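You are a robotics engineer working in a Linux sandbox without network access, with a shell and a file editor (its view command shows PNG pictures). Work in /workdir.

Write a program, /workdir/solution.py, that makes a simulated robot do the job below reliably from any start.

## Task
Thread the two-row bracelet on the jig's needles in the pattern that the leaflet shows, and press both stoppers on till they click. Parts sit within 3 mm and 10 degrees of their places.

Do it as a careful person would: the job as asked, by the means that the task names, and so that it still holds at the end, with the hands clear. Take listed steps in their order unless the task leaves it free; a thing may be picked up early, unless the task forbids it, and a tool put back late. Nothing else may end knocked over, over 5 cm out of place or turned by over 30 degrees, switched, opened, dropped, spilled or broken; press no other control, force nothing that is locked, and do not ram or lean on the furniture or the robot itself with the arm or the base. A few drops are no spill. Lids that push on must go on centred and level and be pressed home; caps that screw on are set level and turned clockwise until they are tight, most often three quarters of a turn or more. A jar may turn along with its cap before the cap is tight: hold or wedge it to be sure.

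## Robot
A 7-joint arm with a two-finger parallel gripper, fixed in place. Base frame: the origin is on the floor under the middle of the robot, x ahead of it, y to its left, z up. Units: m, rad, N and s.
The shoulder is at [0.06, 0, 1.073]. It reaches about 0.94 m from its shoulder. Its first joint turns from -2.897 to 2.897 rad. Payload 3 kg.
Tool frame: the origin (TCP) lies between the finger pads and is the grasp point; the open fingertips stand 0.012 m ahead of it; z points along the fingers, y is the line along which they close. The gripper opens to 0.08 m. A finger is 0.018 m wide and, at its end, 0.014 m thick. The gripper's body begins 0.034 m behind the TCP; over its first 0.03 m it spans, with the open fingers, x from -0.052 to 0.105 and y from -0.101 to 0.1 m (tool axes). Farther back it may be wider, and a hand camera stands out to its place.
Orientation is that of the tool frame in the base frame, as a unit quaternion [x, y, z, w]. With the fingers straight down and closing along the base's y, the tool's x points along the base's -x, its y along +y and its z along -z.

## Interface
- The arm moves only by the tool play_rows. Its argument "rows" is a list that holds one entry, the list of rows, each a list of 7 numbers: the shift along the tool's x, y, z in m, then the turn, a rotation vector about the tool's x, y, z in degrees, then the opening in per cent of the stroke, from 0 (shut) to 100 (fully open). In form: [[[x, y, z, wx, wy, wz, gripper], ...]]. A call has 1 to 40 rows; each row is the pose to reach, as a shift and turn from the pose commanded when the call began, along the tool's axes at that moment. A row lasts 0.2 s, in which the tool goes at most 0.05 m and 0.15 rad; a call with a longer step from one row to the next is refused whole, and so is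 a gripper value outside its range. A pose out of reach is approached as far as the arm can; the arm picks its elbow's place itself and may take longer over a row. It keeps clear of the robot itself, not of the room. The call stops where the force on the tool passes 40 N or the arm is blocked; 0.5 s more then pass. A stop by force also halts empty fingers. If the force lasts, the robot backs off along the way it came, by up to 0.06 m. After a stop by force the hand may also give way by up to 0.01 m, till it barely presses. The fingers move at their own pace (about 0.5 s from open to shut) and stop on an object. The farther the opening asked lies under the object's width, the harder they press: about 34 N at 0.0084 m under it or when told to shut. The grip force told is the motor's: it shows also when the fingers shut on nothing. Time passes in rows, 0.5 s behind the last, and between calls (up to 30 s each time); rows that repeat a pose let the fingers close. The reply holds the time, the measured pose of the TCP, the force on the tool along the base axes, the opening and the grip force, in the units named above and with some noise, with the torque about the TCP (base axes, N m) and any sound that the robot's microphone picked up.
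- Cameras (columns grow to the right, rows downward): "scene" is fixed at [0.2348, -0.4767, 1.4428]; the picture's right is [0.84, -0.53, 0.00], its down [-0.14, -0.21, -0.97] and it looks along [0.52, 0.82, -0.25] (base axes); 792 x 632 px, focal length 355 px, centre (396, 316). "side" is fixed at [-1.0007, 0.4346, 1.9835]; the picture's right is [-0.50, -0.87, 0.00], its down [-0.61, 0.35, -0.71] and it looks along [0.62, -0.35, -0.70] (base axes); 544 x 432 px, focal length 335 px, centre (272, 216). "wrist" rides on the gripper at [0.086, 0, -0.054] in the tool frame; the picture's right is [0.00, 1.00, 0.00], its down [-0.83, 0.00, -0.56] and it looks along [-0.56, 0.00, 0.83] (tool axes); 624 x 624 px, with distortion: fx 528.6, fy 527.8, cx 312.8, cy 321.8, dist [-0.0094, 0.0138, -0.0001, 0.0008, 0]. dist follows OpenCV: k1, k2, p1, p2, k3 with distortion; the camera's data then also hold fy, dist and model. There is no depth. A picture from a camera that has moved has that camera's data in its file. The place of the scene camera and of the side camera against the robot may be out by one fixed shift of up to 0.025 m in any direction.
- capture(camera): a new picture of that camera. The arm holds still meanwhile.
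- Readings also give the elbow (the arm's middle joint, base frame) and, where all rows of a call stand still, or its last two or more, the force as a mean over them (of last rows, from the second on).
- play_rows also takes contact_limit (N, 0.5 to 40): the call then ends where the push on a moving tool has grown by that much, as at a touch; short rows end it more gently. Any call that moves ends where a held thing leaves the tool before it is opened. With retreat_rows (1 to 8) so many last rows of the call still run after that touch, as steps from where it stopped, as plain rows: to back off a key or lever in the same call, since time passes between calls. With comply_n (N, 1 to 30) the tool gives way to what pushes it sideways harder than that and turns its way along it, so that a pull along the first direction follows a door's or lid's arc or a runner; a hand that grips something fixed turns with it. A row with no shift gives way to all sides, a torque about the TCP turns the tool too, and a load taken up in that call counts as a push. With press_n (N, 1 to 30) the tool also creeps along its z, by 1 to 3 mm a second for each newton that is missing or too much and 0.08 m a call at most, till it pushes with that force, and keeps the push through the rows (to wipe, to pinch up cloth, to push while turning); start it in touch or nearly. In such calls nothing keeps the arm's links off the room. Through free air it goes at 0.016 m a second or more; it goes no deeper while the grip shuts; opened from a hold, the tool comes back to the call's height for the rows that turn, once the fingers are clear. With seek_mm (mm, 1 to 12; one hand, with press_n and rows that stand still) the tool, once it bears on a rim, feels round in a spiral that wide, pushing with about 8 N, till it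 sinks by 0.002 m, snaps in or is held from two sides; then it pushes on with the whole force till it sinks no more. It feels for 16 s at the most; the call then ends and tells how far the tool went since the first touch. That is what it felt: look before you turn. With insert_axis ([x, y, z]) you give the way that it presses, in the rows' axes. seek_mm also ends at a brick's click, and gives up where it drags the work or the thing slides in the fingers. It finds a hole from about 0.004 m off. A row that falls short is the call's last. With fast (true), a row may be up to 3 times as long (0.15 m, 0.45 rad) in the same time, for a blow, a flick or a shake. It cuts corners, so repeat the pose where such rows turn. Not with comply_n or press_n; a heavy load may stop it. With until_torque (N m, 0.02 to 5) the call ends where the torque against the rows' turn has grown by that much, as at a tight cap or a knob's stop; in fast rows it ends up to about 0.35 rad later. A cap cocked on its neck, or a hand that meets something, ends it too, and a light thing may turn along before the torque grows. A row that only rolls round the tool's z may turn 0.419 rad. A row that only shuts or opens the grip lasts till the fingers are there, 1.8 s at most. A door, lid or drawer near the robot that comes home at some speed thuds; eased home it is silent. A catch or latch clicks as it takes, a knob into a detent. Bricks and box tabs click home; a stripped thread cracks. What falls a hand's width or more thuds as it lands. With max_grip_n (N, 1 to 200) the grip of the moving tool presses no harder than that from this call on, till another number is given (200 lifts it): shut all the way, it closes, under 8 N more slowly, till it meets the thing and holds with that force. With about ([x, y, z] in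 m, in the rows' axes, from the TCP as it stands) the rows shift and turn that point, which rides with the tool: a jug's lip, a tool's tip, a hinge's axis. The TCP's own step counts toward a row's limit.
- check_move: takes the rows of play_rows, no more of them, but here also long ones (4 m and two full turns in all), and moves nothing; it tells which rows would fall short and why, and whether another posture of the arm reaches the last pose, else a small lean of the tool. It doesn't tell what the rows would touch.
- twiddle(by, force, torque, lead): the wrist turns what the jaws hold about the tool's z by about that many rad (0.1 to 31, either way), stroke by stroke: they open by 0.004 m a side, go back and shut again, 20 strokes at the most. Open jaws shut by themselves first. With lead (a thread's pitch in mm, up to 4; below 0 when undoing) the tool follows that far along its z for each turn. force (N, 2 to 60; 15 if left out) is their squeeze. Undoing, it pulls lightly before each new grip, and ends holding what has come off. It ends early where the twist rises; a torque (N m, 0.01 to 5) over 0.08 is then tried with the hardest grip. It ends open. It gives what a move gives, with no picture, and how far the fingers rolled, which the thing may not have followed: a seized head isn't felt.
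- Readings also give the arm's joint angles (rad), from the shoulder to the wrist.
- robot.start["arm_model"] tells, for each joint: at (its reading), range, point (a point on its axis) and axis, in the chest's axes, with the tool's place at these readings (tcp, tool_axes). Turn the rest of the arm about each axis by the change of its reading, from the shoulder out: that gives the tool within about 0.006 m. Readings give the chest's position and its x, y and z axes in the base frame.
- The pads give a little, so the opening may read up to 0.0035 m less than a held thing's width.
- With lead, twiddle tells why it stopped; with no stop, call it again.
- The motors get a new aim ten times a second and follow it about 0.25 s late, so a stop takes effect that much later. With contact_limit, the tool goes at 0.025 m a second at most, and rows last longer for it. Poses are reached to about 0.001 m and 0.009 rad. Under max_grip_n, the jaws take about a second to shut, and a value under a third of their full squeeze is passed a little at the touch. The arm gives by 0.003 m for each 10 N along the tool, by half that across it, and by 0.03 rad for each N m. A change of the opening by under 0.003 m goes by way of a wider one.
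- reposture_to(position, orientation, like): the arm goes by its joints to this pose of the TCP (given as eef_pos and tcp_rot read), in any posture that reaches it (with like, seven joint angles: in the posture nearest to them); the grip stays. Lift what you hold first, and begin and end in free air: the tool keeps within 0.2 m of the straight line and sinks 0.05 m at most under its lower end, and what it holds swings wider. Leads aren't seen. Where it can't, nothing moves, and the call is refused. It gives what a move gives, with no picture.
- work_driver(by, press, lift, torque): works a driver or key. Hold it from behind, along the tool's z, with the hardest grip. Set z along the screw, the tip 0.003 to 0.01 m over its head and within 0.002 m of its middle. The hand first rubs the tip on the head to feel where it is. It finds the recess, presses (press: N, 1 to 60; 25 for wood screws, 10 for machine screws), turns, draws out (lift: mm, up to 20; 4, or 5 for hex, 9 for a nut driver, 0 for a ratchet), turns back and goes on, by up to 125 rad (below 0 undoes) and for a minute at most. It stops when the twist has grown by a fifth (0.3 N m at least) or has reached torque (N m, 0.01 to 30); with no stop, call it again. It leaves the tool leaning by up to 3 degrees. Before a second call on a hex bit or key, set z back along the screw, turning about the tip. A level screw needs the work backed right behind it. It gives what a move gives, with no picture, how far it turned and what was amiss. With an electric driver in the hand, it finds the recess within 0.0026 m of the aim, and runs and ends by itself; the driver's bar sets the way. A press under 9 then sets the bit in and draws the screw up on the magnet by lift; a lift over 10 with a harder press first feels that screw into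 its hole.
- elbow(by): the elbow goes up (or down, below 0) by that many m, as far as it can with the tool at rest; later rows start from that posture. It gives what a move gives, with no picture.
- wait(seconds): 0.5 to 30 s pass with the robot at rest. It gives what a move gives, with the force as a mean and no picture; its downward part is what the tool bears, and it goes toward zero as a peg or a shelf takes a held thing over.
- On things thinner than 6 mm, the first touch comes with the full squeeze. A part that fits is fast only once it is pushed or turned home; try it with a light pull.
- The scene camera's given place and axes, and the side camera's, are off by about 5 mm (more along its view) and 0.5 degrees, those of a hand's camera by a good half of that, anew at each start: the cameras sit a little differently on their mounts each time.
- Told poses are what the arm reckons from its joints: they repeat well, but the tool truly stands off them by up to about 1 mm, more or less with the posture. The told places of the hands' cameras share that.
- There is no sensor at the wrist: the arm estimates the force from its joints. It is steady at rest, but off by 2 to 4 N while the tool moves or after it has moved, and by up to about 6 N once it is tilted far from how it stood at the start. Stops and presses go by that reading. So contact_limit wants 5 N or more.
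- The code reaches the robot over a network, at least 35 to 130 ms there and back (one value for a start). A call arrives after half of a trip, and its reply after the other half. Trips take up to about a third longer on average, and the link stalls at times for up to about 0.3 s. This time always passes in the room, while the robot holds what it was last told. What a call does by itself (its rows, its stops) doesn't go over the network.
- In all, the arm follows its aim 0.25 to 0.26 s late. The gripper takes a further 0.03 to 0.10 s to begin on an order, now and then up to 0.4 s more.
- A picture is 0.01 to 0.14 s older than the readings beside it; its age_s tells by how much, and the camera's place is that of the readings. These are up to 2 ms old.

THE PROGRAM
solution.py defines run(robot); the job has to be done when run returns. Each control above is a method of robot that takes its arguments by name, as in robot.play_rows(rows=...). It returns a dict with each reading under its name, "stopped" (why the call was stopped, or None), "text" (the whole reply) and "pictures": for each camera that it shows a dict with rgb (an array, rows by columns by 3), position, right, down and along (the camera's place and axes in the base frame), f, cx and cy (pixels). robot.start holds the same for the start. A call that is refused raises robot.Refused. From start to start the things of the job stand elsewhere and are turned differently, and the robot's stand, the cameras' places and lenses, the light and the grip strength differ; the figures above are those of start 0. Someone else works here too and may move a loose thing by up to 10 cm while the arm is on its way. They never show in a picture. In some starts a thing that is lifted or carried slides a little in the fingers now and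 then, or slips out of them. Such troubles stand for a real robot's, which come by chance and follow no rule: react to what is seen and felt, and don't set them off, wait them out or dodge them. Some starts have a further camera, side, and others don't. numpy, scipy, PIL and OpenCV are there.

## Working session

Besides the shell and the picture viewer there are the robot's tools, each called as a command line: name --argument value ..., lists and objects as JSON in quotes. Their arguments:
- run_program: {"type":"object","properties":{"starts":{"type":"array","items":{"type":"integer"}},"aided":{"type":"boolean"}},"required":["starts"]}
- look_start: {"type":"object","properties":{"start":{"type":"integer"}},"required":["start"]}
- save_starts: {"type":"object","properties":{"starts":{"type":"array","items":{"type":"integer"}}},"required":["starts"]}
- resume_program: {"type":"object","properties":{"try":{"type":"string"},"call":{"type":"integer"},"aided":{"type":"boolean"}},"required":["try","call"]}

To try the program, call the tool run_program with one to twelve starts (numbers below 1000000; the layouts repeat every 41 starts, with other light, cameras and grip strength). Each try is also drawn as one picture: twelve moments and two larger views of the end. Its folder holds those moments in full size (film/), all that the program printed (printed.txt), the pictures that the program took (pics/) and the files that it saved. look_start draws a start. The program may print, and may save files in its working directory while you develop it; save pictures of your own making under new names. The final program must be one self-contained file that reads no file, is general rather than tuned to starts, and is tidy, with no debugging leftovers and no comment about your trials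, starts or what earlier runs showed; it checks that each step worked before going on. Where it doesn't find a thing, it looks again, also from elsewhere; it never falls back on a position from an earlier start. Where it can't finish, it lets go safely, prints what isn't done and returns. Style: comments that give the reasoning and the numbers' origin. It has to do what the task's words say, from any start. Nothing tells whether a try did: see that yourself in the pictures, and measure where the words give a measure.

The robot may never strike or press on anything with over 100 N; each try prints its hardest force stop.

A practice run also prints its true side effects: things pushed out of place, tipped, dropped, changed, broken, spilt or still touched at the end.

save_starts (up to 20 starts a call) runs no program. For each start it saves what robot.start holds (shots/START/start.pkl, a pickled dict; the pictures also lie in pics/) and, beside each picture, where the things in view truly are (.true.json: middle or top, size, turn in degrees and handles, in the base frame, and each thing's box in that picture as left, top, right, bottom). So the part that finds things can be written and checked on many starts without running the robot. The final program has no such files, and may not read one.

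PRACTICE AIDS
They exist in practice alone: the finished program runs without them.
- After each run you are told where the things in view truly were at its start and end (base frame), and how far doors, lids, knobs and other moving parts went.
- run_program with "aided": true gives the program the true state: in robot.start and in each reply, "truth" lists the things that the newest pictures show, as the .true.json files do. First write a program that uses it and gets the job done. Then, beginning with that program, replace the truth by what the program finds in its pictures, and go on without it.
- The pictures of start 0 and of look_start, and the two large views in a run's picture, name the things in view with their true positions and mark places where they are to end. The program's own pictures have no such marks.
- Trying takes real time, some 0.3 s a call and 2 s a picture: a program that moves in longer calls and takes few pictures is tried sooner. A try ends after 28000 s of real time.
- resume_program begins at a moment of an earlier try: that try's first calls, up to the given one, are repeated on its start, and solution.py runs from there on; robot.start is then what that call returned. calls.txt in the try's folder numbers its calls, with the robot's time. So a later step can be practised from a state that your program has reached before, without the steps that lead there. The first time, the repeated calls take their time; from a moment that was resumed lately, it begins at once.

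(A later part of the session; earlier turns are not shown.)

```bash
cd /workdir; cat src/b_see.py src/c_room.py
```

```text
# ---------------------------------------------------------------------------------------------------------------------
# Parts and their outlines. A part's z runs along its hole, a bar's x along its length.

def lathe(profile):
    """Points of a round body, from (radius, height) pairs in mm."""
    angles = np.arange(32) * np.pi / 16
    return np.array([[r * np.cos(a), r * np.sin(a), z] for r, z in profile for a in angles]) * MM


def corners(size):
    return np.array([[x, y, z] for x in (-0.5, 0.5) for y in (-0.5, 0.5) for z in (-0.5, 0.5)]) * size


BARS = ("spacer", "end")
BEADS = ("cream", "orange", "teal", "blue", "pink")
BEAD_SIZE = np.array([17, 17, 14.85]) * MM  # the height is what a bead adds to the stack
BEAD_HULL = lathe([(4.85 + 3.6 * np.cos(a), side * (4.4 + 3.3 * np.sin(a)))
                   for a in np.linspace(0, np.pi / 2, 6) for side in (-1, 1)])
BEAD_RIM = (2.2 * MM, 6.85 * MM)  # radius and height of the hole's visible rim
SIZE = {"spacer": np.array([39, 12, 8]) * MM, "end": np.array([39, 14, 10]) * MM,
        "stopper": np.array([14, 14, 14]) * MM}
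BEVEL = np.array([0.25, 0.15, 0.5]) * MM  # a bar's rounded edges make it look this much smaller
HULL = {"spacer": corners(SIZE["spacer"] - BEVEL), "end": corners(SIZE["end"] - BEVEL),
        "stopper": lathe([(6.2, -7), (7, -6), (7, 5), (5.6, 7)])}  # a stopper's hole is at its lower end only
RIM = {"spacer": (2.35 * MM, 3.8 * MM), "end": (2.35 * MM, 4.8 * MM), "stopper": (2.8 * MM, 6.8 * MM)}
# Colours against the table mat. Blue and pink beads and the plate are listed so that they are not taken for parts.
COLOURS = {"end": (0.93, 0.98, 1.09), "spacer": (1.08, 0.87, 0.37), "stopper": (0.235, 0.25, 0.29),
           "cream": (1.21, 1.19, 1.09), "orange": (1.17, 0.55, 0.27), "teal": (0.24, 0.72, 0.81),
           "blue": (0.25, 0.39, 1.06), "pink": (1.19, 0.65, 0.96), "plate": (0.43, 0.35, 0.33)}
OUTLINE = 64  # points round a part's silhouette
DOUBT = 0.015  # a pull toward the expected pose, just strong enough to decide where the edges say nothing


class Part:
    """A part and its pose. `support` and `bore` tell how well silhouette and holes matched the picture's edges
    (1 is perfect), `distance` from how far it was seen, `failures` how often it has been tried for."""

    def __init__(self, kind, frame):
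        self.kind, self.frame = kind, frame
        self.size, self.hull = SIZE.get(kind, BEAD_SIZE), HULL.get(kind, BEAD_HULL)
        self.holes = [-PITCH / 2, PITCH / 2] if kind in BARS else [0.0]
        self.rim = RIM.get(kind, BEAD_RIM)
        self.support, self.bore, self.distance, self.failures = 0.0, 0.0, np.inf, 0

    def copy(self):
        return Part(self.kind, self.frame.copy())

    @property
    def at(self):
        return self.frame[:3, 3]

    @property
    def upright(self):
        """Beads and bars may have either face up, a stopper only its closed end."""
        return (self.frame[2, 2] if self.kind == "stopper" else abs(self.frame[2, 2])) > 0.999

    @property
    def trusted(self):
        """Whether it may go straight on a needle. Other parts are first set down in the open and looked at anew."""
        return self.upright and self.failures <= 3

    @property
    def height(self):
        return self.size[2] if abs(self.frame[2, 2]) > 0.999 else np.ptp(self.hull @ self.frame[2, :3])

    def outline(self, view):
        """Points along the silhouette and then the visible hole rims, in the part's frame, and for each point a
        second one a little farther along, which gives the edge's direction."""
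        pixels = view.project(apply(self.frame, self.hull)).astype(np.float32)
        order = cv2.convexHull(pixels, returnPoints=False).ravel()
        ring = np.append(order, order[0])
        run = np.r_[0, np.cumsum(np.linalg.norm(np.diff(pixels[ring], axis=0), axis=1) + 1e-6)]
        places = (np.arange(OUTLINE) + 0.5) / OUTLINE * run[-1]
        points = np.stack([np.interp(places, run, c) for c in self.hull[ring].T], -1)
        ahead = np.stack([np.interp((places + run[-1] / 400) % run[-1], run, c) for c in self.hull[ring].T], -1)
        eye = apply(inverse(self.frame), view.frame[:3, 3])
        facing = -eye[2] if self.kind == "stopper" else abs(eye[2])
        angles, radius, level = np.arange(16) * np.pi / 8, self.rim[0], np.full(16, np.sign(eye[2]) * self.rim[1])
        for x in self.holes if facing > 0.3 * np.linalg.norm(eye) else []:  # a rim seen flatter is just a line
            rims = [np.c_[x + radius * np.cos(a), radius * np.sin(a), level] for a in (angles, angles + 0.05)]
            points, ahead = np.r_[points, rims[0]], np.r_[ahead, rims[1]]
        return points, ahead


def agreement(view, outline, frames):
    """For each pose and outline point: how well the picture's edge runs along it (-1 to 1), and how strong it is."""
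    camera = inverse(view.frame) @ frames
    here, ahead = (view.pixels(points @ camera[:, :3, :3].transpose(0, 2, 1) + camera[:, None, :3, 3])
                   for points in outline)
    du, dv = np.moveaxis(ahead - here, -1, 0)
    field = view.sample(here, view.edges)
    along = (field[..., 0] * (dv * dv - du * du) - field[..., 1] * 2 * du * dv) / (du * du + dv * dv + 1e-12)
    return along * view.free(here), field[..., 2]


def settle(view, part, spread, axes, tries=400, doubt=0.0):
    """Moves the part till its outline lies on the picture's edges. `spread` is how uncertain its three shifts and
    three turns (rad) about `axes` are; zero holds one fixed. Poses are drawn at random and the draw narrows on the
    best twelve, which gets past the false edges of shadows and highlights."""
    dice = np.random.default_rng(0)
    spread = np.asarray(spread, float)
    start, used = part.frame, spread > 0
    mean, root = np.zeros(used.sum()), np.eye(used.sum())
    weights = np.linspace(1, 0.1, 12) ** 2
    for count in (tries, tries // 2, 100, 100, 100, 100):
        draws = mean + dice.standard_normal((count, len(mean))) @ root.T
        six = np.zeros((count, 6))
        six[:, used] = draws * spread[used]
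        frames = np.tile(start, (count, 1, 1))
        frames[:, :3, 3] += six[:, :3] @ axes.T
        frames[:, :3, :3] = Rotation.from_rotvec(six[:, 3:] @ axes.T).as_matrix() @ start[:3, :3]
        along, strength = agreement(view, part.outline(view), frames)
        best = np.argsort(doubt * (draws ** 2).sum(1) - (along * strength).mean(1))[:len(weights)]
        mean = np.average(draws[best], 0, weights)
        scatter = np.atleast_2d(np.cov(draws[best].T, aweights=weights))
        root = np.linalg.cholesky(1.3 * scatter + 1e-6 * np.eye(len(mean)))  # widened, or it would narrow too soon
        part.frame = frames[best[0]]
    seen = view.free(view.project(apply(part.frame, part.outline(view)[0])))
    along = agreement(view, part.outline(view), part.frame[None])[0][0]
    part.support = along[:OUTLINE].sum() / max(seen[:OUTLINE].sum(), 24)  # a mostly hidden part cannot score high
    part.bore = along[OUTLINE:].mean() if len(along) > OUTLINE else 0.0
    return part


def shade(view, part, white):
    """The gaps from all known colours to the part's, which is taken between its middle (the hole) and its edge."""
    rim = view.project(apply(part.frame, part.outline(view)[0][:OUTLINE]))
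    middle = rim.mean(0)
    inner = np.stack([middle + (rim - middle) * share for share in (0.5, 0.62, 0.74)])
    colours = view.sample(inner)[view.free(inner) > 0]
    return colour_gaps(np.median(colours, 0) if len(colours) else np.ones(3), white, COLOURS)


def candidates(view, jig):
    """Places where the table shows a ring or a rectangle of a part's size: (is a bar, x, y, yaw, score) in the jig
    frame. The table is flattened at 1 mm a pixel, at about the height of the parts' widest outline."""
    middle = apply(inverse(jig), view.on_level([312, 280], jig[2, 3]))
    xs, ys = np.arange(-0.215, 0.26, MM), middle[1] + np.arange(-0.26, 0.26, MM)
    flat, _ = view.flatten(jig @ pose([0, 0, 9 * MM]), xs, ys)
    field = cv2.GaussianBlur(edge_field(flat, 1.0, 0.04)[..., :2], (0, 0), 1.0)

    def response(points, normals):
        total = 0
        for channel, weights in enumerate((np.cos(2 * normals), np.sin(2 * normals))):
            kernel = np.zeros((49, 49), np.float32)
            np.add.at(kernel, tuple(np.round(points[:, ::-1] + 24).astype(int).T), weights / len(points))
            total = total + cv2.filter2D(field[..., channel], -1, kernel)
        return total

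    # Stopper, bead and bar, each a little over its size, as a slanting view adds some of the side.
    angles = np.arange(60) * np.pi / 30
    rounds = [response(radius * np.c_[np.cos(angles), np.sin(angles)], angles) for radius in (7.5, 9.5)]
    flanks = [[u, v] for u in range(-18, 19) for v in (-7, 7)]
    ends = [[u, v] for u in (-20, 20) for v in np.arange(-5, 5.1, 0.5)]
    facing = np.r_[np.full(len(flanks), np.pi / 2), np.zeros(len(ends))]
    slants = np.arange(0, 180, 10)
    bars = [response(np.array(flanks + ends) @ turn("z", a)[:2, :2].T, facing + np.radians(a)) for a in slants]
    found = []
    for maps, is_bar in ((np.array(rounds), False), (np.array(bars), True)):
        top = maps.max(0)
        for row, column in zip(*np.nonzero((top == ndimage.maximum_filter(top, 13)) & (top > 0.45))):
            yaw = 90 - slants[maps[:, row, column].argmax()] if is_bar else 0
            found.append((is_bar, xs[row], ys[column], yaw, top[row, column]))
    return found


# ---------------------------------------------------------------------------------------------------------------------
# The hand, the arm and what stands in their way

def boxes(*spans):
    """Middles and half sizes of boxes, each given as its x, y and z spans in mm."""
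    spans = np.array(spans, float).reshape(-1, 3, 2) * MM
    return spans.mean(2), (spans[..., 1] - spans[..., 0]) / 2


# The hand in the tool frame, from the robot's description and pictures of it: palm (two boxes), its bulge, the camera
# and its bracket, and the wrist behind (two boxes).
BODY = boxes([-24, 24, -102, 102, -64, -34], [-33, 33, -104, 104, -105, -64], [-53, -30, -30, 30, -100, -45],
             [62, 96, -20, 20, -80, -43], [30, 106, -20, 20, -100, -58], [-46, 46, -95, 95, -160, -100],
             [-50, 50, -50, 50, -270, -160])
# From the arm model: the wrist's centre lies this far behind the TCP and this far to the side of the tool's axis.
WRIST_BACK, WRIST_ASIDE = 0.207, 0.088
UPPER_ARM, STRETCHED, FOLDED = 0.327, 0.716, 0.21  # the last two: from the shoulder to the wrist's centre
# The jig is screwed to a corner table. In its frame the walls meet at x = WALL, at 45 degrees each, the table ends at
# x = FRONT, and the leaflet leans back behind the jig.
WALL, FRONT = 0.615, -0.198
LEAFLET, LEAFLET_HALF = pose([0.183, 0, 0], turn("y", -60)), 0.215
TRAY, TRAY_FLOOR = np.array([180, 260]) * MM, 4 * MM
TRAVEL = 0.215  # the TCP's height at which the fingers and a held part clear the needle tips by over 20 mm
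CARRY = 0.048  # and at which they clear the tray rims and the loose parts


def fingers(jaw, sweep=0.0):
    """Tips and roots of the fingers at this opening, with the room that each takes while closing by `sweep`."""
    half = jaw / 2 / MM
    return boxes(*[[-x, x, *sorted((side * (half - sweep / MM), side * (half + thick))), back, front]
                   for side in (-1, 1) for x, thick, back, front in ((9, 14, -10, 12), (11, 27, -36, -10))])


def box_gap(solid, points):
    """Each point's distance from the nearest box; negative inside."""
    over = abs(points[..., None, :] - solid[0]) - solid[1]
    return (np.linalg.norm(np.maximum(over, 0), axis=-1) + np.minimum(over.max(-1), 0)).min(-1)


def box_corners(solid):
    return np.array([middle + corners(2 * half) for middle, half in zip(*solid)])


def into(frames, points):
    return (points - frames[:, None, :3, 3]) @ frames[:, :3, :3]


def out_of(frames, points):
    return points @ frames[:, :3, :3].transpose(0, 2, 1) + frames[:, None, :3, 3]


def rectangle(size, height, spacing):
    """Points round a level rectangle."""
    a, b = size[:2] / 2
    ends = np.array([[a, b], [-a, b], [-a, -b], [a, -b], [a, b]])
    points = np.concatenate([np.linspace(p, q, int(np.linalg.norm(q - p) / spacing) + 2)
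                             for p, q in zip(ends, ends[1:])])
    return np.c_[points, np.full(len(points), height)]


def wrist(frames):
    """For tool poses, with the elbow up: the wrist's centre, and the direction from it to the tool's axis."""
    along = frames[:, :3, 2]
    joint = frames[:, :3, 3] - WRIST_BACK * along
    line = joint - SHOULDER
    span = np.linalg.norm(line, axis=1, keepdims=True)
    share = 0.42  # by the links' lengths, the elbow stands over about this share of the way to the wrist
    elbow = SHOULDER + share * line + np.sqrt(np.maximum(UPPER_ARM ** 2 - (share * span) ** 2, 0)) * UP
    aside = joint - elbow
    aside -= (aside * along).sum(1, keepdims=True) * along
    # With forearm and tool nearly in line the direction is undefined, and the arm keeps it pointing outward.
    flat = line * [1, 1, 0]
    aside += 0.3 * flat * ((aside * flat).sum(1, keepdims=True) < 0.03 * span)
    aside -= (aside * along).sum(1, keepdims=True) * along
    aside /= np.linalg.norm(aside, axis=1, keepdims=True)
    return joint - WRIST_ASIDE * aside, aside


def reach_margin(frames):
    """How far tool poses are from a stretched arm, a folded arm and the last joint's end (166 degrees either way, of
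    which 160 are used; a degree counts as a millimetre)."""
    centre, aside = wrist(frames)
    span = np.linalg.norm(centre - SHOULDER, axis=1)
    roll = np.degrees(np.arctan2((aside * frames[:, :3, 1]).sum(1), -(aside * frames[:, :3, 0]).sum(1)))
    return np.minimum.reduce([STRETCHED - span, span - FOLDED, (160 - abs(wrap(roll + 45))) * MM])


class Room:
    """What is known of the table. `white` is the mat's colour, `stack` the height of what has been threaded, and
    `toppled` holds the kinds of part that have fallen or been set down, and so may lie any way up."""

    def __init__(self, jig, white=None):
        self.jig, self.white, self.trays, self.parts = jig, white, [], []
        self.stack, self.toppled = STACK_FOOT, set()

    @property
    def table(self):
        return self.jig[2, 3]

    @property
    def yaw(self):
        return heading(self.jig[:3, 0])

    def local(self, points):
        return apply(inverse(self.jig), points)

    def off_jig(self, frame):
        """The level distance from the needles."""
        return np.linalg.norm(self.local(frame[:3, 3])[:2])

    def floor(self, point):
        """The height of what a part at this place rests on."""
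        if (abs(self.local(point)[:2]) < PLATE[:2] / 2).all():
            return self.table + PLATE[2]
        inside = any((abs(apply(inverse(tray), point)[:2]) < TRAY / 2).all() for tray in self.trays)
        return self.table + TRAY_FLOOR * inside

    def wall_gap(self, points):
        """The distance from the walls and the leaflet."""
        local = self.local(points)
        sheet = np.maximum(apply(inverse(LEAFLET), local)[..., 2], abs(local[..., 1]) - LEAFLET_HALF)
        return np.minimum((WALL - local[..., 0] - abs(local[..., 1])) / np.sqrt(2), sheet)

    def hand_wall_gap(self, frames):
        """The same for the hand. The palm's rim is added, as the leaflet's edge could pass between its corners."""
        points = np.r_[box_corners(BODY).reshape(-1, 3), rectangle(np.array([66, 208]) * MM, -0.05, 0.03)]
        return self.wall_gap(out_of(frames, points)).min(1)

    def obstacles(self, without=None):
        """All that stands on the table, as middles and radii of balls."""
        spacing = 4 * MM
        heights = np.arange(STACK_FOOT, NEEDLE_TIP + spacing, spacing)
        needles = np.array([[0, y, z] for y in (-PITCH / 2, PITCH / 2) for z in heights])
        threaded = needles[:, 2] < self.stack + BEAD_SIZE[2]  # one bead of the next pair may be on already
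        bar_ends = np.array([[x * MM, y * MM, z] for x in (-4, 4) for y in (-17, 17)
                             for z in heights[heights < self.stack]]).reshape(-1, 3)
        groups = [(apply(self.jig, needles), np.where(threaded, 9 * MM, 2 * MM)), (apply(self.jig, bar_ends), 3.5 * MM)]
        groups += [(apply(self.jig, rectangle(size - spacing, height, spacing)), spacing / 2) for size, height in
                   ((BLOCK, STACK_FOOT - spacing / 2), (PLATE, PLATE[2] - spacing / 2), (PLATE, PLATE[2] / 2))]
        groups += [(apply(tray, rectangle(TRAY, 5.5 * MM, spacing)), 3.5 * MM) for tray in self.trays]
        for part in self.parts:
            if part is not without and part.kind in BARS:
                groups += [(apply(part.frame, rectangle(part.size, z, spacing)), 0.0)
                           for z in part.size[2] * np.array([-0.5, 0, 0.5])]
            elif part is not without:
                groups.append((part.at[None], 9 * MM if part.kind != "stopper" else 8.5 * MM))
        return (np.concatenate([points for points, _ in groups]),
                np.concatenate([np.broadcast_to(radii, len(points)) for points, radii in groups]))

    def body_gap(self, frames, without=None):
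        """The least gap between the hand (without its fingers) and anything else, for each tool pose."""
        points, radii = self.obstacles(without)
        lowest = out_of(frames, box_corners(BODY).reshape(-1, 3))[..., 2].min(1) - self.table
        near = points[:, 2] + radii > self.table + lowest.min() - 0.02
        near &= np.linalg.norm(points[:, None, :2] - frames[:, :2, 3], axis=-1).min(1) < 0.25
        gap = np.minimum(self.hand_wall_gap(frames), lowest)
        if near.any():
            gap = np.minimum(gap, (box_gap(BODY, into(frames, points[near])) - radii[near]).min(1))
        # The wrist's housing, a drum 0.2 m long and 0.11 m thick, can come down as far as the needle tips.
        centre, aside = wrist(frames)
        axis = np.cross(frames[:, :3, 2], aside)
        for y in (-PITCH / 2, PITCH / 2):
            offset = apply(self.jig, [0, y, NEEDLE_TIP + 4 * MM]) - centre
            slide = np.clip((offset * axis).sum(1, keepdims=True), -0.1, 0.1)
            gap = np.minimum(gap, np.linalg.norm(offset - slide * axis, axis=1) - 0.055)
        return gap


def find_trays(views, jig, white):
    """The trays' poses, from their blue felt. Each spot of the table is voted on, mostly by the steepest view."""
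    xs, ys = np.arange(-0.19, 0.18, MM), np.arange(-0.56, 0.56, MM)
    votes, looks = np.zeros((2, len(xs), len(ys)))
    grid = apply(jig, np.stack([*np.meshgrid(xs, ys, indexing="ij"), np.full(votes.shape, 6 * MM)], -1))
    for view in views:
        pixels, rays = view.project(grid), grid - view.frame[:3, 3]
        weight = view.free(pixels) * (rays[..., 2] / np.linalg.norm(rays, axis=-1)) ** 40
        shares = (view.sample(pixels) + 4) / (white + 4)
        votes += weight * (shares[..., 2] > 1.083 * shares[..., 0])  # bluer than the mat
        looks += weight
    felt = (votes > looks / 2) & (WALL - 0.03 - xs[:, None] - abs(ys) > 0)  # the grey walls would pass too
    labels, count = ndimage.label(ndimage.binary_opening(felt, np.ones((9, 9))))
    trays = []
    for index in range(1, count + 1):
        patch = (labels == index).astype(np.uint8)
        if 0.6 < patch.sum() * MM ** 2 / TRAY.prod() < 1.2:
            (column, row), _, angle = cv2.minAreaRect(cv2.findNonZero(patch))
            trays.append(jig @ pose([xs[0] + row * MM, ys[0] + column * MM, 0], turn("z", -wrap(angle, 90))))
    return trays
```

```bash
cd /workdir; cat src/d_leaf.py src/e_find.py src/f_plan.py src/g_arm.py
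```

```text
# ---------------------------------------------------------------------------------------------------------------------
# The leaflet: a grid of numbered panels, six to a row. The first shows the bare jig, the next thirteen one step each.

PANEL = np.array([66.9, 86.8]) * MM  # width and height
GRID_TOP = 0.278  # up the leaflet from its foot
# Colours of the drawn parts against the paper.
PRINTED = {"end": (0.5, 0.5, 0.5), "spacer": (0.53, 0.42, 0.22), "stopper": (0.18, 0.18, 0.18), "paper": (1, 1, 1),
           "teal": (0.16, 0.38, 0.38), "cream": (0.68, 0.63, 0.52), "orange": (0.64, 0.29, 0.17)}


def read_leaflet(view, jig):
    """The steps as (left needle, right needle) pairs, from the bottom up; None if the reading makes no sense."""
    step, top, left = 0.5 * MM, GRID_TOP + 0.04, 0.25
    flat, _ = view.flatten(jig @ LEAFLET, np.arange(top, -0.02, -step), np.arange(left, -left, -step))
    # The grid's thin dark lines give its exact place and scale; its top line is sought within 20 mm.
    ink = cv2.morphologyEx(np.log(flat.mean(-1) + 4), cv2.MORPH_BLACKHAT, np.ones((9, 9)))
    down, across = np.median(ink, 1), np.median(ink, 0)
    grids = [left / step + shift + scale * PANEL[0] / step * np.arange(-3, 4)
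             for shift in range(-45, 46) for scale in np.arange(0.96, 1.04, 0.004)]
    columns = max(grids, key=lambda lines: np.interp(lines, np.arange(len(across)), across).sum())
    rows = 40 + down[40:120].argmax() + np.arange(3) * np.diff(columns).mean() * PANEL[1] / PANEL[0]

    def colour(panel, below, aside):
        """The colour so many mm below the middle of a panel's top line and to its right."""
        spot = (columns[panel % 6:][:2].mean() + aside * MM / step, rows[panel // 6] + below * MM / step)
        return np.median(cv2.getRectSubPix(flat, (11, 11), spot), (0, 1))

    # Each panel draws its new parts at the same two spots over the needles; its right margin is bare paper.
    steps = [tuple(nearest(colour_gaps(colour(panel, *spot), colour(panel, 35, 26), PRINTED))
                   for spot in ((40, -7.2), (41.5, 6.8))) for panel in range(1, 14)]
    # A sound reading has bars on both needles and fills the needles just up to the stoppers.
    paired = all((a == b or (a in BEADS and b in BEADS)) and a != "paper" for a, b in steps)
    height = sum(SIZE.get(kind, BEAD_SIZE)[2] for kind, _ in steps[:-1])
    fits = steps[-1] == ("stopper", "stopper") and abs(STACK_FOOT + height - STACK_TOP) < 4 * MM
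    return steps if paired and fits else None


# ---------------------------------------------------------------------------------------------------------------------
# Finding the loose parts

def fit_resting(view, room, kind, frame, tilt=0.0):
    """Fits a part that rests on the table, which gives the depth that one picture lacks.
    `tilt` (rad) lets it lean, as on a tray's rim; its height is then set once more for the lean found."""
    part = Part(kind, frame.copy())
    lying = abs(frame[2, 2]) < 0.7
    turns = [tilt, tilt, 0.08] if kind in BARS else [0, tilt, 0.15] if lying else [tilt, tilt, 0]
    for _ in range(2 if tilt else 1):
        part.at[:] = view.on_level(view.project(part.at), room.floor(part.at) + part.height / 2)
        axes = turn("z", heading(part.frame[:3, 2]))
        settle(view, part, [1.5 * MM, 1.5 * MM, 0, *turns], axes, 200, DOUBT * (tilt > 0))
    part.distance = np.linalg.norm(part.at - view.frame[:3, 3])
    return part


def fit_toppled(view, room, kind, level, last):
    """The best of all ways in which a fallen part may lie. A hole counts for a pose if it shows where expected, and
    against it if not. Lying flat is likelier than leaning, and the pose last seen wins a near tie."""
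    if kind in BARS:
        turns = [turn("x", roll) for roll in (0, 45, 90, 135)]
    else:
        turns = [np.eye(3)] + [turn("z", way) @ turn("y", 90) for way in range(0, 180, 30)]
        turns += [rotation @ turn("x", 180) for rotation in turns if kind == "stopper"]
    guesses = [(level @ pose(rotation=rotation), tilt, -0.5 * tilt) for rotation in turns for tilt in (0, 0.15)]
    fits = [(fit_resting(view, room, kind, frame, tilt), bonus) for frame, tilt, bonus in guesses + [(last, 0, 0.04)]]
    return max(fits, key=lambda fit: fit[0].support + 0.3 * (fit[0].bore - 0.4) * (fit[0].bore != 0) + fit[1])[0]


def fit_part(view, room, kind, frame, leeway):
    """The part of this kind near `frame`, if outline, holes and colour (within `leeway`) all bear it out."""
    level = pose(frame[:3, 3], turn("z", heading(frame[:3, 0])))
    part = fit_resting(view, room, kind, level)
    if kind in room.toppled and not (part.bore > 0.7 and part.support > 0.6):
        part = fit_toppled(view, room, kind, level, frame)
        trace("toppled?", kind, round(part.support, 2), round(part.bore, 2), round(np.degrees(np.arccos(np.clip(part.frame[2, 2], -1, 1)))))  # DEV
    if part.upright:
        sound = part.support > 0.42 and (part.bore > 0.55 or kind == "stopper")
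    else:  # no hole may show, so the outline has to be clearer; and its side is lit otherwise than its top
        sound, leeway = part.support > 0.6, max(leeway, 0.4)
    gaps = shade(view, part, room.white)
    alike = BARS if kind in BARS else BEADS if kind in BEADS else [kind]
    return part if sound and gaps[kind] < leeway and nearest(gaps, alike) == kind else None


def in_sight(view, part):
    """The share of the part's outline that nothing known covers."""
    return view.free(view.project(apply(part.frame, part.outline(view)[0]))).mean()


def steepness(view, part):
    ray = view.frame[:3, 3] - part.at
    return ray[2] / np.linalg.norm(ray)


def hides(view, part, point):
    hull = cv2.convexHull(view.project(apply(part.frame, part.hull)).astype(np.float32))
    return cv2.pointPolygonTest(hull, view.project(point), True) > -2


def update_parts(view, room, target=None):
    """Brings the map up to date with a view. Anything may have been moved, so every known part in plain sight (and
    `target` in any case) has to be found again or is struck off. Views flatter than 45 degrees are not relied on."""
    def add(part):
        if all(np.linalg.norm(part.at - other.at) > 10 * MM for other in room.parts):  # nearer, it is the same part
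            room.parts.append(part)

    top = room.stack + BEAD_SIZE[2]  # what is threaded must not be taken for loose parts
    stack = corners(np.array([18 * MM, 39 * MM, top - STACK_FOOT])) + UP * (top + STACK_FOOT) / 2
    view.cover(apply(room.jig, stack), 3)
    kept = []
    for old in room.parts:
        if old is target or (steepness(view, old) > 0.75 and in_sight(view, old) > 0.95):
            new = fit_part(view, room, old.kind, old.frame, 0.7)  # a known part may stand in the hand's shadow
            if new is None:
                trace("lost", old.kind, room.local(old.at) * 1e3)  # DEV
                continue
            if new.distance < old.distance or old is target or np.linalg.norm(new.at - old.at) > 4 * MM:
                old.frame, old.distance, old.support, old.bore = new.frame, new.distance, new.support, new.bore
        kept.append(old)
    room.parts = []
    for part in sorted(kept, key=lambda part: -part.support):
        add(part)
    # Bars go first, since a bar's end also answers to the ring of a bead.
    for is_bar, x, y, yaw, _ in sorted(candidates(view, room.jig), key=lambda found: (not found[0], -found[4])):
        spot = apply(room.jig, [x, y, 9 * MM])
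        probe = Part("end" if is_bar else "cream", pose(spot, room.jig[:3, :3] @ turn("z", yaw)))
        if steepness(view, probe) < 0.7 or in_sight(view, probe) < 0.9 or room.wall_gap(spot) < 5 * MM or x < FRONT:
            continue
        kind = nearest(shade(view, probe, room.white))
        if kind == "plate" or (kind in BARS) != is_bar or any(hides(view, part, spot) for part in room.parts):
            continue
        part = fit_part(view, room, kind, probe.frame, 0.25)
        if part is not None:
            add(part)
            if part in room.parts: trace("new", kind, room.local(part.at) * 1e3, round(part.support, 2), round(part.bore, 2))  # DEV


# ---------------------------------------------------------------------------------------------------------------------
# Planning. Every choice has a cost: 0 is ideal, and 1 about as bad as leaning the hand by 12 degrees.

AWKWARD = 7  # rather than risk a grasp that costs more, the part is dragged to a better place
PITCH_RANGE = (-25, 42)  # beyond this lean the camera on one side, or the palm on the other, meets the table
THREAD_DEPTH = 25 * MM  # how far a part is led down its needle; the palm, 34 mm behind the TCP, stays clear of the tip


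class Plan:
    """A tool pose for a part: to grip it across `width` from the opening `jaw`, or to drag it by `shift`."""

    def __init__(self, part, frame, cost, jaw=0.0, width=0.0, shift=None):
        self.part, self.frame, self.cost, self.jaw, self.width, self.shift = part, frame, cost, jaw, width, shift


def shortfall(value, wanted):
    """0 where the value is as large as wanted, growing to 1 as it shrinks to nothing."""
    return np.maximum(0, 1 - value / wanted) ** 2


def reach_from_above(frames):
    """The reach margin over the whole way down from the travelling height."""
    return np.minimum.reduce([reach_margin(np.array([raised(f, h) for f in frames])) for h in (0, 0.1, TRAVEL)])


def standing_pitch(kind, in_hand):
    """The hand's lean that stands a held part upright, counted about the middle of PITCH_RANGE."""
    axis = in_hand[:, 2]
    return wrap(np.degrees(np.arctan2(axis[0], -axis[2])) - 8, 360 if kind == "stopper" else 180) + 8


def closing_ways(part):
    """The ways to close on a part: (yaw, width, skew, pitch, cost). Skew is how far the pads are from lying flat on
    it; closing turns the part by that much."""
    along, axis = heading(part.frame[:3, 0]), heading(part.frame[:3, 2])
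    if abs(part.frame[2, 2]) < 0.5:
        skews = (0,) if part.kind in BARS else (0, -20, 20)
        ways = [(axis + half + skew, part.size[0], skew) for half in (0, 180) for skew in skews]
        ways += [(axis + quarter + skew, part.size[2], skew) for quarter in (90, 270) for skew in (0, -15, 15)]
    elif part.kind in BARS:
        ways = [(along + half + skew, part.size[1], skew) for half in (0, 180) for skew in range(-30, 31, 10)]
        ways += [(along + quarter + skew, part.size[0], skew) for quarter in (90, 270) for skew in (0, -6, 6)]
    else:
        ways = [(yaw, part.size[0], 0) for yaw in range(0, 360, 5)]

    def cost(yaw, width, skew, pitch):
        if part.upright:  # a bar held by its ends is less surely square to the fingers
            return abs(pitch) / 12 + abs(skew) / 12 + 1.5 * (width > 30 * MM)
        # A fallen part is righted by leaning the hand the other way before it is set down. It drops on its face from
        # within 25 degrees, and a stopper upside down takes two such turns. Other grips can only move it.
        in_hand = hand(yaw, pitch).T @ part.frame[:3, :3]
        wanted = standing_pitch(part.kind, in_hand)
        reached = np.clip(wanted, *PITCH_RANGE)
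        rights = abs(in_hand[1, 2]) < 0.5 and (abs(wanted - reached) < 25 or abs(reached - pitch) > 60)
        return abs(pitch) / 40 + abs(skew) / 12 + 4 * (not rights)

    pitches = (0, -8, 8, -16, 16, -24, 24, 28, 32, 40) if part.upright else (0, -12, 16, 30, *PITCH_RANGE)
    return [(*way, pitch, cost(*way, pitch)) for way in ways for pitch in pitches]


def place_fingers(room, part, rotation, width, skew, points, radii):
    """The best grasp with the hand turned this way, among obstacles near the part. The fingers may sit off the
    part's middle, stop higher or open less, each at a price. Its cost is infinite if they fit nowhere."""
    # The tips stay off the floor by twice the arm's error. On a stopper they stay higher: when it is pressed home
    # they must not land on the end bar first.
    clear = (4.5 if part.kind == "stopper" and part.upright else 2.1) * MM
    across = part.kind in BARS and width < 30 * MM  # there the fingers have the bar's length to choose from
    sides = TIP_HALF if across else part.size[1] / 2
    span = width / np.cos(np.radians(skew)) + 2 * sides * abs(np.tan(np.radians(skew)))
    aside, lift = (a.ravel() * MM for a in np.meshgrid(np.arange(-6, 6.1, 1.5) * (1.5 if across else 1), (0, 2, 4)))
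    # How far ahead of the TCP the part's middle lies when the tips' lowest edge is at that height.
    down, drop = -rotation[2], part.at[2] - room.floor(part.at) - clear - lift
    ahead = (TIP_HALF * abs(down[0]) + TIP_AHEAD * down[2] - drop - aside * down[0]) / down[2]
    tools = np.array([pose(part.at - rotation @ [x, 0, z], rotation) for x, z in zip(aside, ahead)])
    overlap = TIP_AHEAD - ahead + part.height / 2
    hold = 6 * shortfall(overlap / part.height, 0.8) + 0.6 * (aside / ((9 if across else 4) * MM)) ** 2
    hold += lift / (2 * MM)
    # A rounded part is squeezed out unless the pads reach past its widest place.
    hold[overlap < max(3.5 * MM, 0.6 * part.height * (part.kind in BEADS or not part.upright))] = np.inf
    local, best = into(tools, points), Plan(part, None, np.inf)
    for slack, price in ((6 * MM, 0), (4 * MM, 0.5), (2.5 * MM, 1.5)):
        jaw = span + 2 * slack
        gap = (box_gap(fingers(jaw, slack), local) - radii).min(1, initial=1)
        costs = np.where(gap > 0.5 * MM, hold + price + 5 * shortfall(gap, 5 * MM), np.inf)
        if costs.min() < best.cost:
            best = Plan(part, tools[costs.argmin()], costs.min(), jaw, width)
            best.info = f"skew={skew} w={width * 1e3:.0f} aside={aside[costs.argmin()] * 1e3:.1f} lift={lift[costs.argmin()] * 1e3:.0f} slack={slack * 1e3} gap={gap[costs.argmin()] * 1e3:.1f}"  # DEV
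    return best


def plan_grasp(room, part, like=None):
    """The cheapest grasp, or None. With `like`, the hand keeps that plan's rotation to within 0.15 rad, so that the
    picture taken over the part still holds for it."""
    points, radii = room.obstacles(part)
    near = np.linalg.norm(points - part.at, axis=1) < 0.075
    ways = closing_ways(part)
    if like is not None:
        ways = [way for way in ways
                if Rotation.from_matrix(like.frame[:3, :3].T @ hand(way[0], way[3])).magnitude() < 0.15]
    if not ways:
        return None
    rotations = [hand(yaw, pitch) for yaw, _, _, pitch, _ in ways]
    frames = np.array([pose(part.at - 6 * MM * rotation[:, 2], rotation) for rotation in rotations])
    body, reach = room.body_gap(frames, part), reach_from_above(frames)
    # The yaw used at the needles is slightly preferred: the less the hand turns, the less its errors change.
    costs = np.array([cost + abs(wrap(yaw - room.yaw - 90)) / 200 for yaw, *_, cost in ways])
    costs += 8 * shortfall(body, (25 if part.upright else 12) * MM) + 4 * shortfall(reach, 25 * MM)
    costs[(body < 6 * MM) | (reach < 2 * MM)] = np.inf
    best = Plan(part, None, np.inf)
    for index in np.argsort(costs):
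        if costs[index] >= best.cost:
            break
        plan = place_fingers(room, part, rotations[index], *ways[index][1:3], points[near], radii[near])
        plan.cost += costs[index]
        plan.info = f"yaw={wrap(ways[index][0] - room.yaw - 90):.0f} pitch={ways[index][3]} {getattr(plan, 'info', '')} body={body[index] * 1e3:.0f} reach={reach[index] * 1e3:.0f} cost={plan.cost:.1f}"  # DEV
        best = min(best, plan, key=lambda plan: plan.cost)
    return best if np.isfinite(best.cost) else None


def drag_goals(room, part):
    """Straight shifts that bump into nothing and stay on the same floor, as (cost with the grasp after it, shift)."""
    points, radii = room.obstacles(part)
    in_the_way = points[:, 2] + radii > room.floor(part.at) + MM
    points, radii = points[in_the_way], radii[in_the_way]
    start, shape = part.frame, (np.zeros((1, 3)), part.size[None] / 2)
    goals = []
    for angle in range(0, 360, 30):
        way = room.jig[:3, :3] @ turn("z", angle)[:, 0]
        for length in np.array([15, 30, 55, 90]) * MM:
            path = np.array([shifted(start, way * step) for step in np.arange(0, length + MM, 5 * MM)])
            if part.kind in BARS:
                gaps = (box_gap(shape, into(path, points)) - radii).min(1)
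            else:
                gaps = (np.linalg.norm(into(path, points), axis=-1) - radii).min(1) - part.size[0] / 2
            end = path[-1, :3, 3]
            if gaps.min() < min(gaps[0] - MM, 3 * MM) or room.floor(end + 3 * MM * way) != room.floor(start[:3, 3]):
                break
            if room.local(end)[0] < FRONT + 0.03 or room.wall_gap(end) < 0.03:
                break
            part.frame = path[-1]
            grasp = plan_grasp(room, part)
            part.frame = start
            # A place with no grasp is still a step toward one. The shortest drags often leave too little room.
            cost = (grasp.cost if grasp else 20) + max(length, 30 * MM) / 0.04 + 1.5 * (length < 30 * MM)
            goals.append((cost + 3 * shortfall(gaps[1:].min(), 8 * MM), way * length))
    return sorted(goals, key=lambda goal: goal[0])


def plan_drag(room, part):
    """Drags a part that cannot be gripped where it lies, with a fingertip on its top: the rubber holds better on the
    part than the part on the table. An open hand gets one finger in where the shut hand's palm would not fit."""
    points, radii = room.obstacles(part)
    top = part.at + UP * part.height / 2
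    tips = [(0, roll) for roll in (0, -12, 12, -24, 24)] + [(STROKE, roll) for roll in (-8, 8)]
    ways = np.array([(yaw, pitch, *tip) for yaw in range(0, 360, 15) for pitch in (0, -12, 12, -24, 24, 36, 45)
                     for tip in tips])
    yaws, pitches, jaws, rolls = ways.T
    rotations = [hand(yaw, pitch) @ turn("x", roll) for yaw, pitch, roll in zip(yaws, pitches, rolls)]
    # The tip's lowest corner or edge goes on the middle of the part.
    frames = np.array([pose(top + r @ (np.sign(r[2].round(3)) * [TIP_HALF, jaw / 2 + 11 * MM, TIP_AHEAD]), r)
                       for r, jaw in zip(rotations, jaws)])
    for price, shift in drag_goals(room, part)[:8]:
        costs = abs(pitches) / 24 + abs(rolls) / 12 + 1.5 * jaws / STROKE
        for share in (0, 0.5, 1):
            for jaw in (0, STROKE):
                alive = np.flatnonzero(np.isfinite(costs) & (jaws == jaw))
                if not len(alive):
                    continue
                moved = np.array([shifted(frame, share * shift) for frame in frames[alive]])
                near = np.linalg.norm(points - top - share * shift, axis=1) < 0.06 + jaw
                gap = (box_gap(fingers(jaw), into(moved, points[near])) - radii[near]).min(1, initial=1)
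                body, reach = room.body_gap(moved, part), reach_from_above(moved)
                costs[alive] += 3 * shortfall(body, 20 * MM) + shortfall(reach, 25 * MM) + 2 * shortfall(gap, 4 * MM)
                costs[alive[(body < 5 * MM) | (reach < 2 * MM) | (gap < 0)]] = np.inf
        if np.isfinite(costs.min()):
            trace("drag plan", part.kind, ways[costs.argmin()], round(costs.min(), 1), round(price, 1), shift @ room.jig[:3, :3] * 1e3)  # DEV
            return Plan(part, frames[costs.argmin()], price + costs.min(), jaws[costs.argmin()], shift=shift)
    return None


def plan_rest(room, held):
    """Where to set a held part down: in the open, in easy reach and as near to upright as the hand can lean."""
    points, radii = room.obstacles()
    grid = np.array([[x, y, 0] for x in np.arange(-0.12, 0.11, 0.02) for y in np.arange(-0.36, 0.37, 0.02)])
    spots = apply(room.jig, grid)
    space = (np.linalg.norm(spots[:, None, :2] - points[:, :2], axis=-1) - radii).min(1)
    space[(abs(grid[:, :2]) < PLATE[:2] / 2).all(1)] = 0
    pitch, yaws = np.clip(standing_pitch(held.kind, held.frame[:3, :3]), *PITCH_RANGE), np.arange(0, 360, 15)
    rotations = np.array([hand(yaw, pitch) for yaw in yaws])
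    lowest = (apply(held.frame, held.hull) @ rotations[0].T)[:, 2].min()
    plans = []
    for index in np.argsort(-space)[:40]:
        spot = np.r_[spots[index, :2], room.floor(spots[index]) - lowest]
        frames = np.array([pose(spot - (r @ held.at) * [1, 1, 0], r) for r in rotations])
        costs = (8 * shortfall(room.body_gap(frames), 15 * MM) + 8 * shortfall(reach_from_above(frames), 40 * MM)
                 + 8 * shortfall(space[index], 70 * MM) + abs(wrap(yaws - room.yaw - 60)) / 200)
        plans.append(Plan(held, frames[costs.argmin()], costs.min()))
    return min(plans, key=lambda plan: plan.cost)


def low_way(room, start, goals):
    """Waypoints at the carrying height to the first goal that can be reached so, or none. Parts are carried low
    because one that slips from high up bounces and rolls far."""
    def low(frame):
        return raised(frame, room.table + CARRY - frame[2, 3])

    for goal in goals:
        path = np.array([low(start)] + between(low(start), low(goal), 0.02))
        # Fingers and part need 55 mm from the stack's middle. A hand that begins in a tight place may leave it.
        distances = [room.off_jig(frame) for frame in path]
        if min(distances) < min(0.055, distances[0]) or reach_margin(path).min() < 2 * MM:
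            continue
        gaps = room.body_gap(path)
        if gaps.min() > min(15 * MM, gaps[0] - MM) and gaps[-1] > 15 * MM and reach_from_above(path[-1:])[0] > 10 * MM:
            return [raised(start, (path[0, 2, 3] - start[2, 3]) / 2), path[0], path[-1]]
    return []


def plan_carry(room, start, hover):
    """A low way to a spot close beside the jig, from where the part is lifted to the needle tips."""
    here = room.local(start[:3, 3])[:2]
    spots = [np.array([x, side * y]) for x in (0, -0.04, 0.04) for y in np.arange(0.07, 0.19, 0.02) for side in (-1, 1)]
    spots = sorted((spot for spot in spots if np.linalg.norm(spot) < np.linalg.norm(here) + 0.02),
                   key=lambda spot: np.linalg.norm(spot) + 0.4 * np.linalg.norm(spot - here))
    goals = (pose(apply(room.jig, [*spot, 0]), frame[:3, :3]) for frame in (hover, start) for spot in spots)
    return low_way(room, start, goals)


def threading_pose(room, held, y):
    """The tool pose that stands the held part, hole upright, on the tip of the needle at `y` (a bar on both).
    Round parts are held across the row, since the other needle's bead leaves no room for a finger between them."""
    axis = held.frame[:3, 2]
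    axis = -axis if axis[2] > 0 and held.kind != "stopper" else axis
    along = held.frame[:3, 0] if held.kind in BARS else np.cross([0, 1, 0], axis) / np.hypot(axis[0], axis[2])
    in_hand = np.c_[along, np.cross(axis, along), axis]
    centre = apply(room.jig, [0, y, NEEDLE_TIP + held.size[2] / 2])
    rotations = [room.jig[:3, :3] @ turn("z", quarter) @ in_hand.T for quarter in (90, -90)]
    frames = [pose(centre - rotation @ held.at, rotation) for rotation in rotations]
    deep = np.array([raised(frame, -min(THREAD_DEPTH, NEEDLE_TIP - room.stack)) for frame in frames])
    turning = abs(wrap(np.array([split_yaw(frame)[0] for frame in frames]) - room.yaw - 60))
    costs = turning / 100 + 8 * shortfall(room.body_gap(deep), 10 * MM) + 4 * shortfall(reach_margin(deep), 25 * MM)
    return frames[costs.argmin()]


# ---------------------------------------------------------------------------------------------------------------------
# Moving

class Arm:
    """The robot in terms of poses in the base frame. Rows count from the pose last commanded, so that pose is kept
    in `aim`. `jaw` is the opening that the next rows ask for, and `clicks` counts the snaps heard."""

    def __init__(self, robot):
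        self.robot, self.reply = robot, robot.start
        self.fix, self.mounts, self.mount = np.eye(4), [], None
        self.aim, self.jaw, self.clicks = self.measured(), STROKE, 0

    @property
    def opening(self):
        return self.reply["opening"]

    @property
    def joints(self):
        return self.reply["joint angles"]

    def measured(self):
        return pose(self.reply["eef_pos"], Rotation.from_quat(self.reply["tcp_rot"]).as_matrix())

    def look(self, margin=10):
        """A wrist view, with the fingers and `margin` pixels round them masked, and the tool's pose as `view.tool`.
        That pose is reckoned back from the camera's, which is told more finely than the tool's."""
        self.reply = self.robot.wait(seconds=0.5)  # a picture is up to 0.14 s older than its pose, so be at rest
        got = self.robot.capture(camera="wrist")
        view = View(got["pictures"]["wrist"], self.fix)
        if len(self.mounts) < 20:
            self.mounts.append(inverse(self.measured()) @ view.told)
            mounts = np.array(self.mounts)
            self.mount = pose(mounts[:, :3, 3].mean(0), Rotation.from_matrix(mounts[:, :3, :3]).mean().as_matrix())
        self.aim = view.tool = view.told @ inverse(self.mount)
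        for solid in box_corners(fingers(self.opening)):
            view.cover(apply(view.tool, solid), margin)
        trace("  look", len(LOG), tagof(), self.joints)  # DEV
        LOG.append((tagof(), {**self.reply, **got, "fix": self.fix, "aim": self.aim}))  # DEV
        return view

    def play(self, poses, **options):
        """One call with a row for each pose; tells whether it ran to its end."""
        rows = []
        for target in poses:
            step = inverse(self.aim) @ target
            spin = Rotation.from_matrix(step[:3, :3]).as_rotvec(degrees=True)
            rows.append([*map(float, step[:3, 3]), *map(float, spin), float(100 * self.jaw / STROKE)])
        self.reply = self.robot.play_rows(rows=[rows], **options)
        self.clicks += "snap" in str(self.reply.get("heard"))
        off = inverse(poses[-1]) @ self.measured()  # DEV
        trace("  play", len(rows), (poses[-1][:3, 3] * 1e3).round(1), (off[:3, 3] * 1e3).round(1), self.reply["ft_force"], self.reply["opening"], self.reply["clock"], self.reply.get("heard", ""), self.reply.get("out of reach, approached as far as the arm can", ""), self.reply["stopped"])  # DEV
        done = not self.reply["stopped"] and "out of reach" not in self.reply["text"]
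        self.aim = poses[-1] if done else self.measured()
        return done

    def grip(self, jaw):
        self.jaw = min(jaw, STROKE)
        self.play([self.aim])
        return self.opening

    def move(self, *targets, stride=0.04, **options):
        """Goes through the targets in straight lines; tells whether it arrived. Where a row falls short, the elbow
        is raised, which gives the joints room again, and the rest of the way is tried twice more."""
        path, retries = [], 2
        for target in targets:
            path += between(path[-1] if path else self.aim, target, stride)
        while path:
            # A call takes 40 rows, and their rotation vectors have to stay under half a turn.
            turns = Rotation.from_matrix([self.aim[:3, :3].T @ p[:3, :3] for p in path[:40]]).magnitude()
            count = int(np.argmax(turns > 2.9)) if (turns > 2.9).any() else len(turns)
            if self.play(path[:count], **options):
                path = path[count:]
                lagging = np.linalg.norm(self.measured()[:3, 3] - self.aim[:3, 3]) > 2 * MM
                if lagging and not options and not self.play([self.aim] * 3):
                    return False
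            elif self.reply["stopped"] or not retries:
                return False
            else:
                retries -= 1
                self.raise_elbow()
                reached = np.argmin([np.linalg.norm((p - self.aim) * [0.1, 0.1, 0.1, 1]) for p in path[:count]])
                path = between(self.aim, path[reached], stride) + path[reached + 1:]
        return True

    def raise_elbow(self):
        self.reply = self.robot.elbow(by=0.2)
        trace("ELBOW", self.joints)  # DEV
        self.aim = self.measured()

    def untwist(self, target):
        """Goes to a pose in free air by the joints, with the arm in its upright plane and every joint mid-range."""
        self.raise_elbow()
        plain = [float(np.radians(heading(target[:3, 3] - SHOULDER))), 0.1, 0.0, 1.9, 0.0, 1.5, 0.0]
        try:
            self.reply = self.robot.reposture_to(position=target[:3, 3].tolist(), like=plain,
                                                 orientation=Rotation.from_matrix(target[:3, :3]).as_quat().tolist())
        except self.robot.Refused:  # nothing has moved, and the work can go on in the posture as it is
            trace("REFUSED reposture")  # DEV
            return
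        trace("REPOSTURE", self.joints)  # DEV
        self.aim = self.measured()
```

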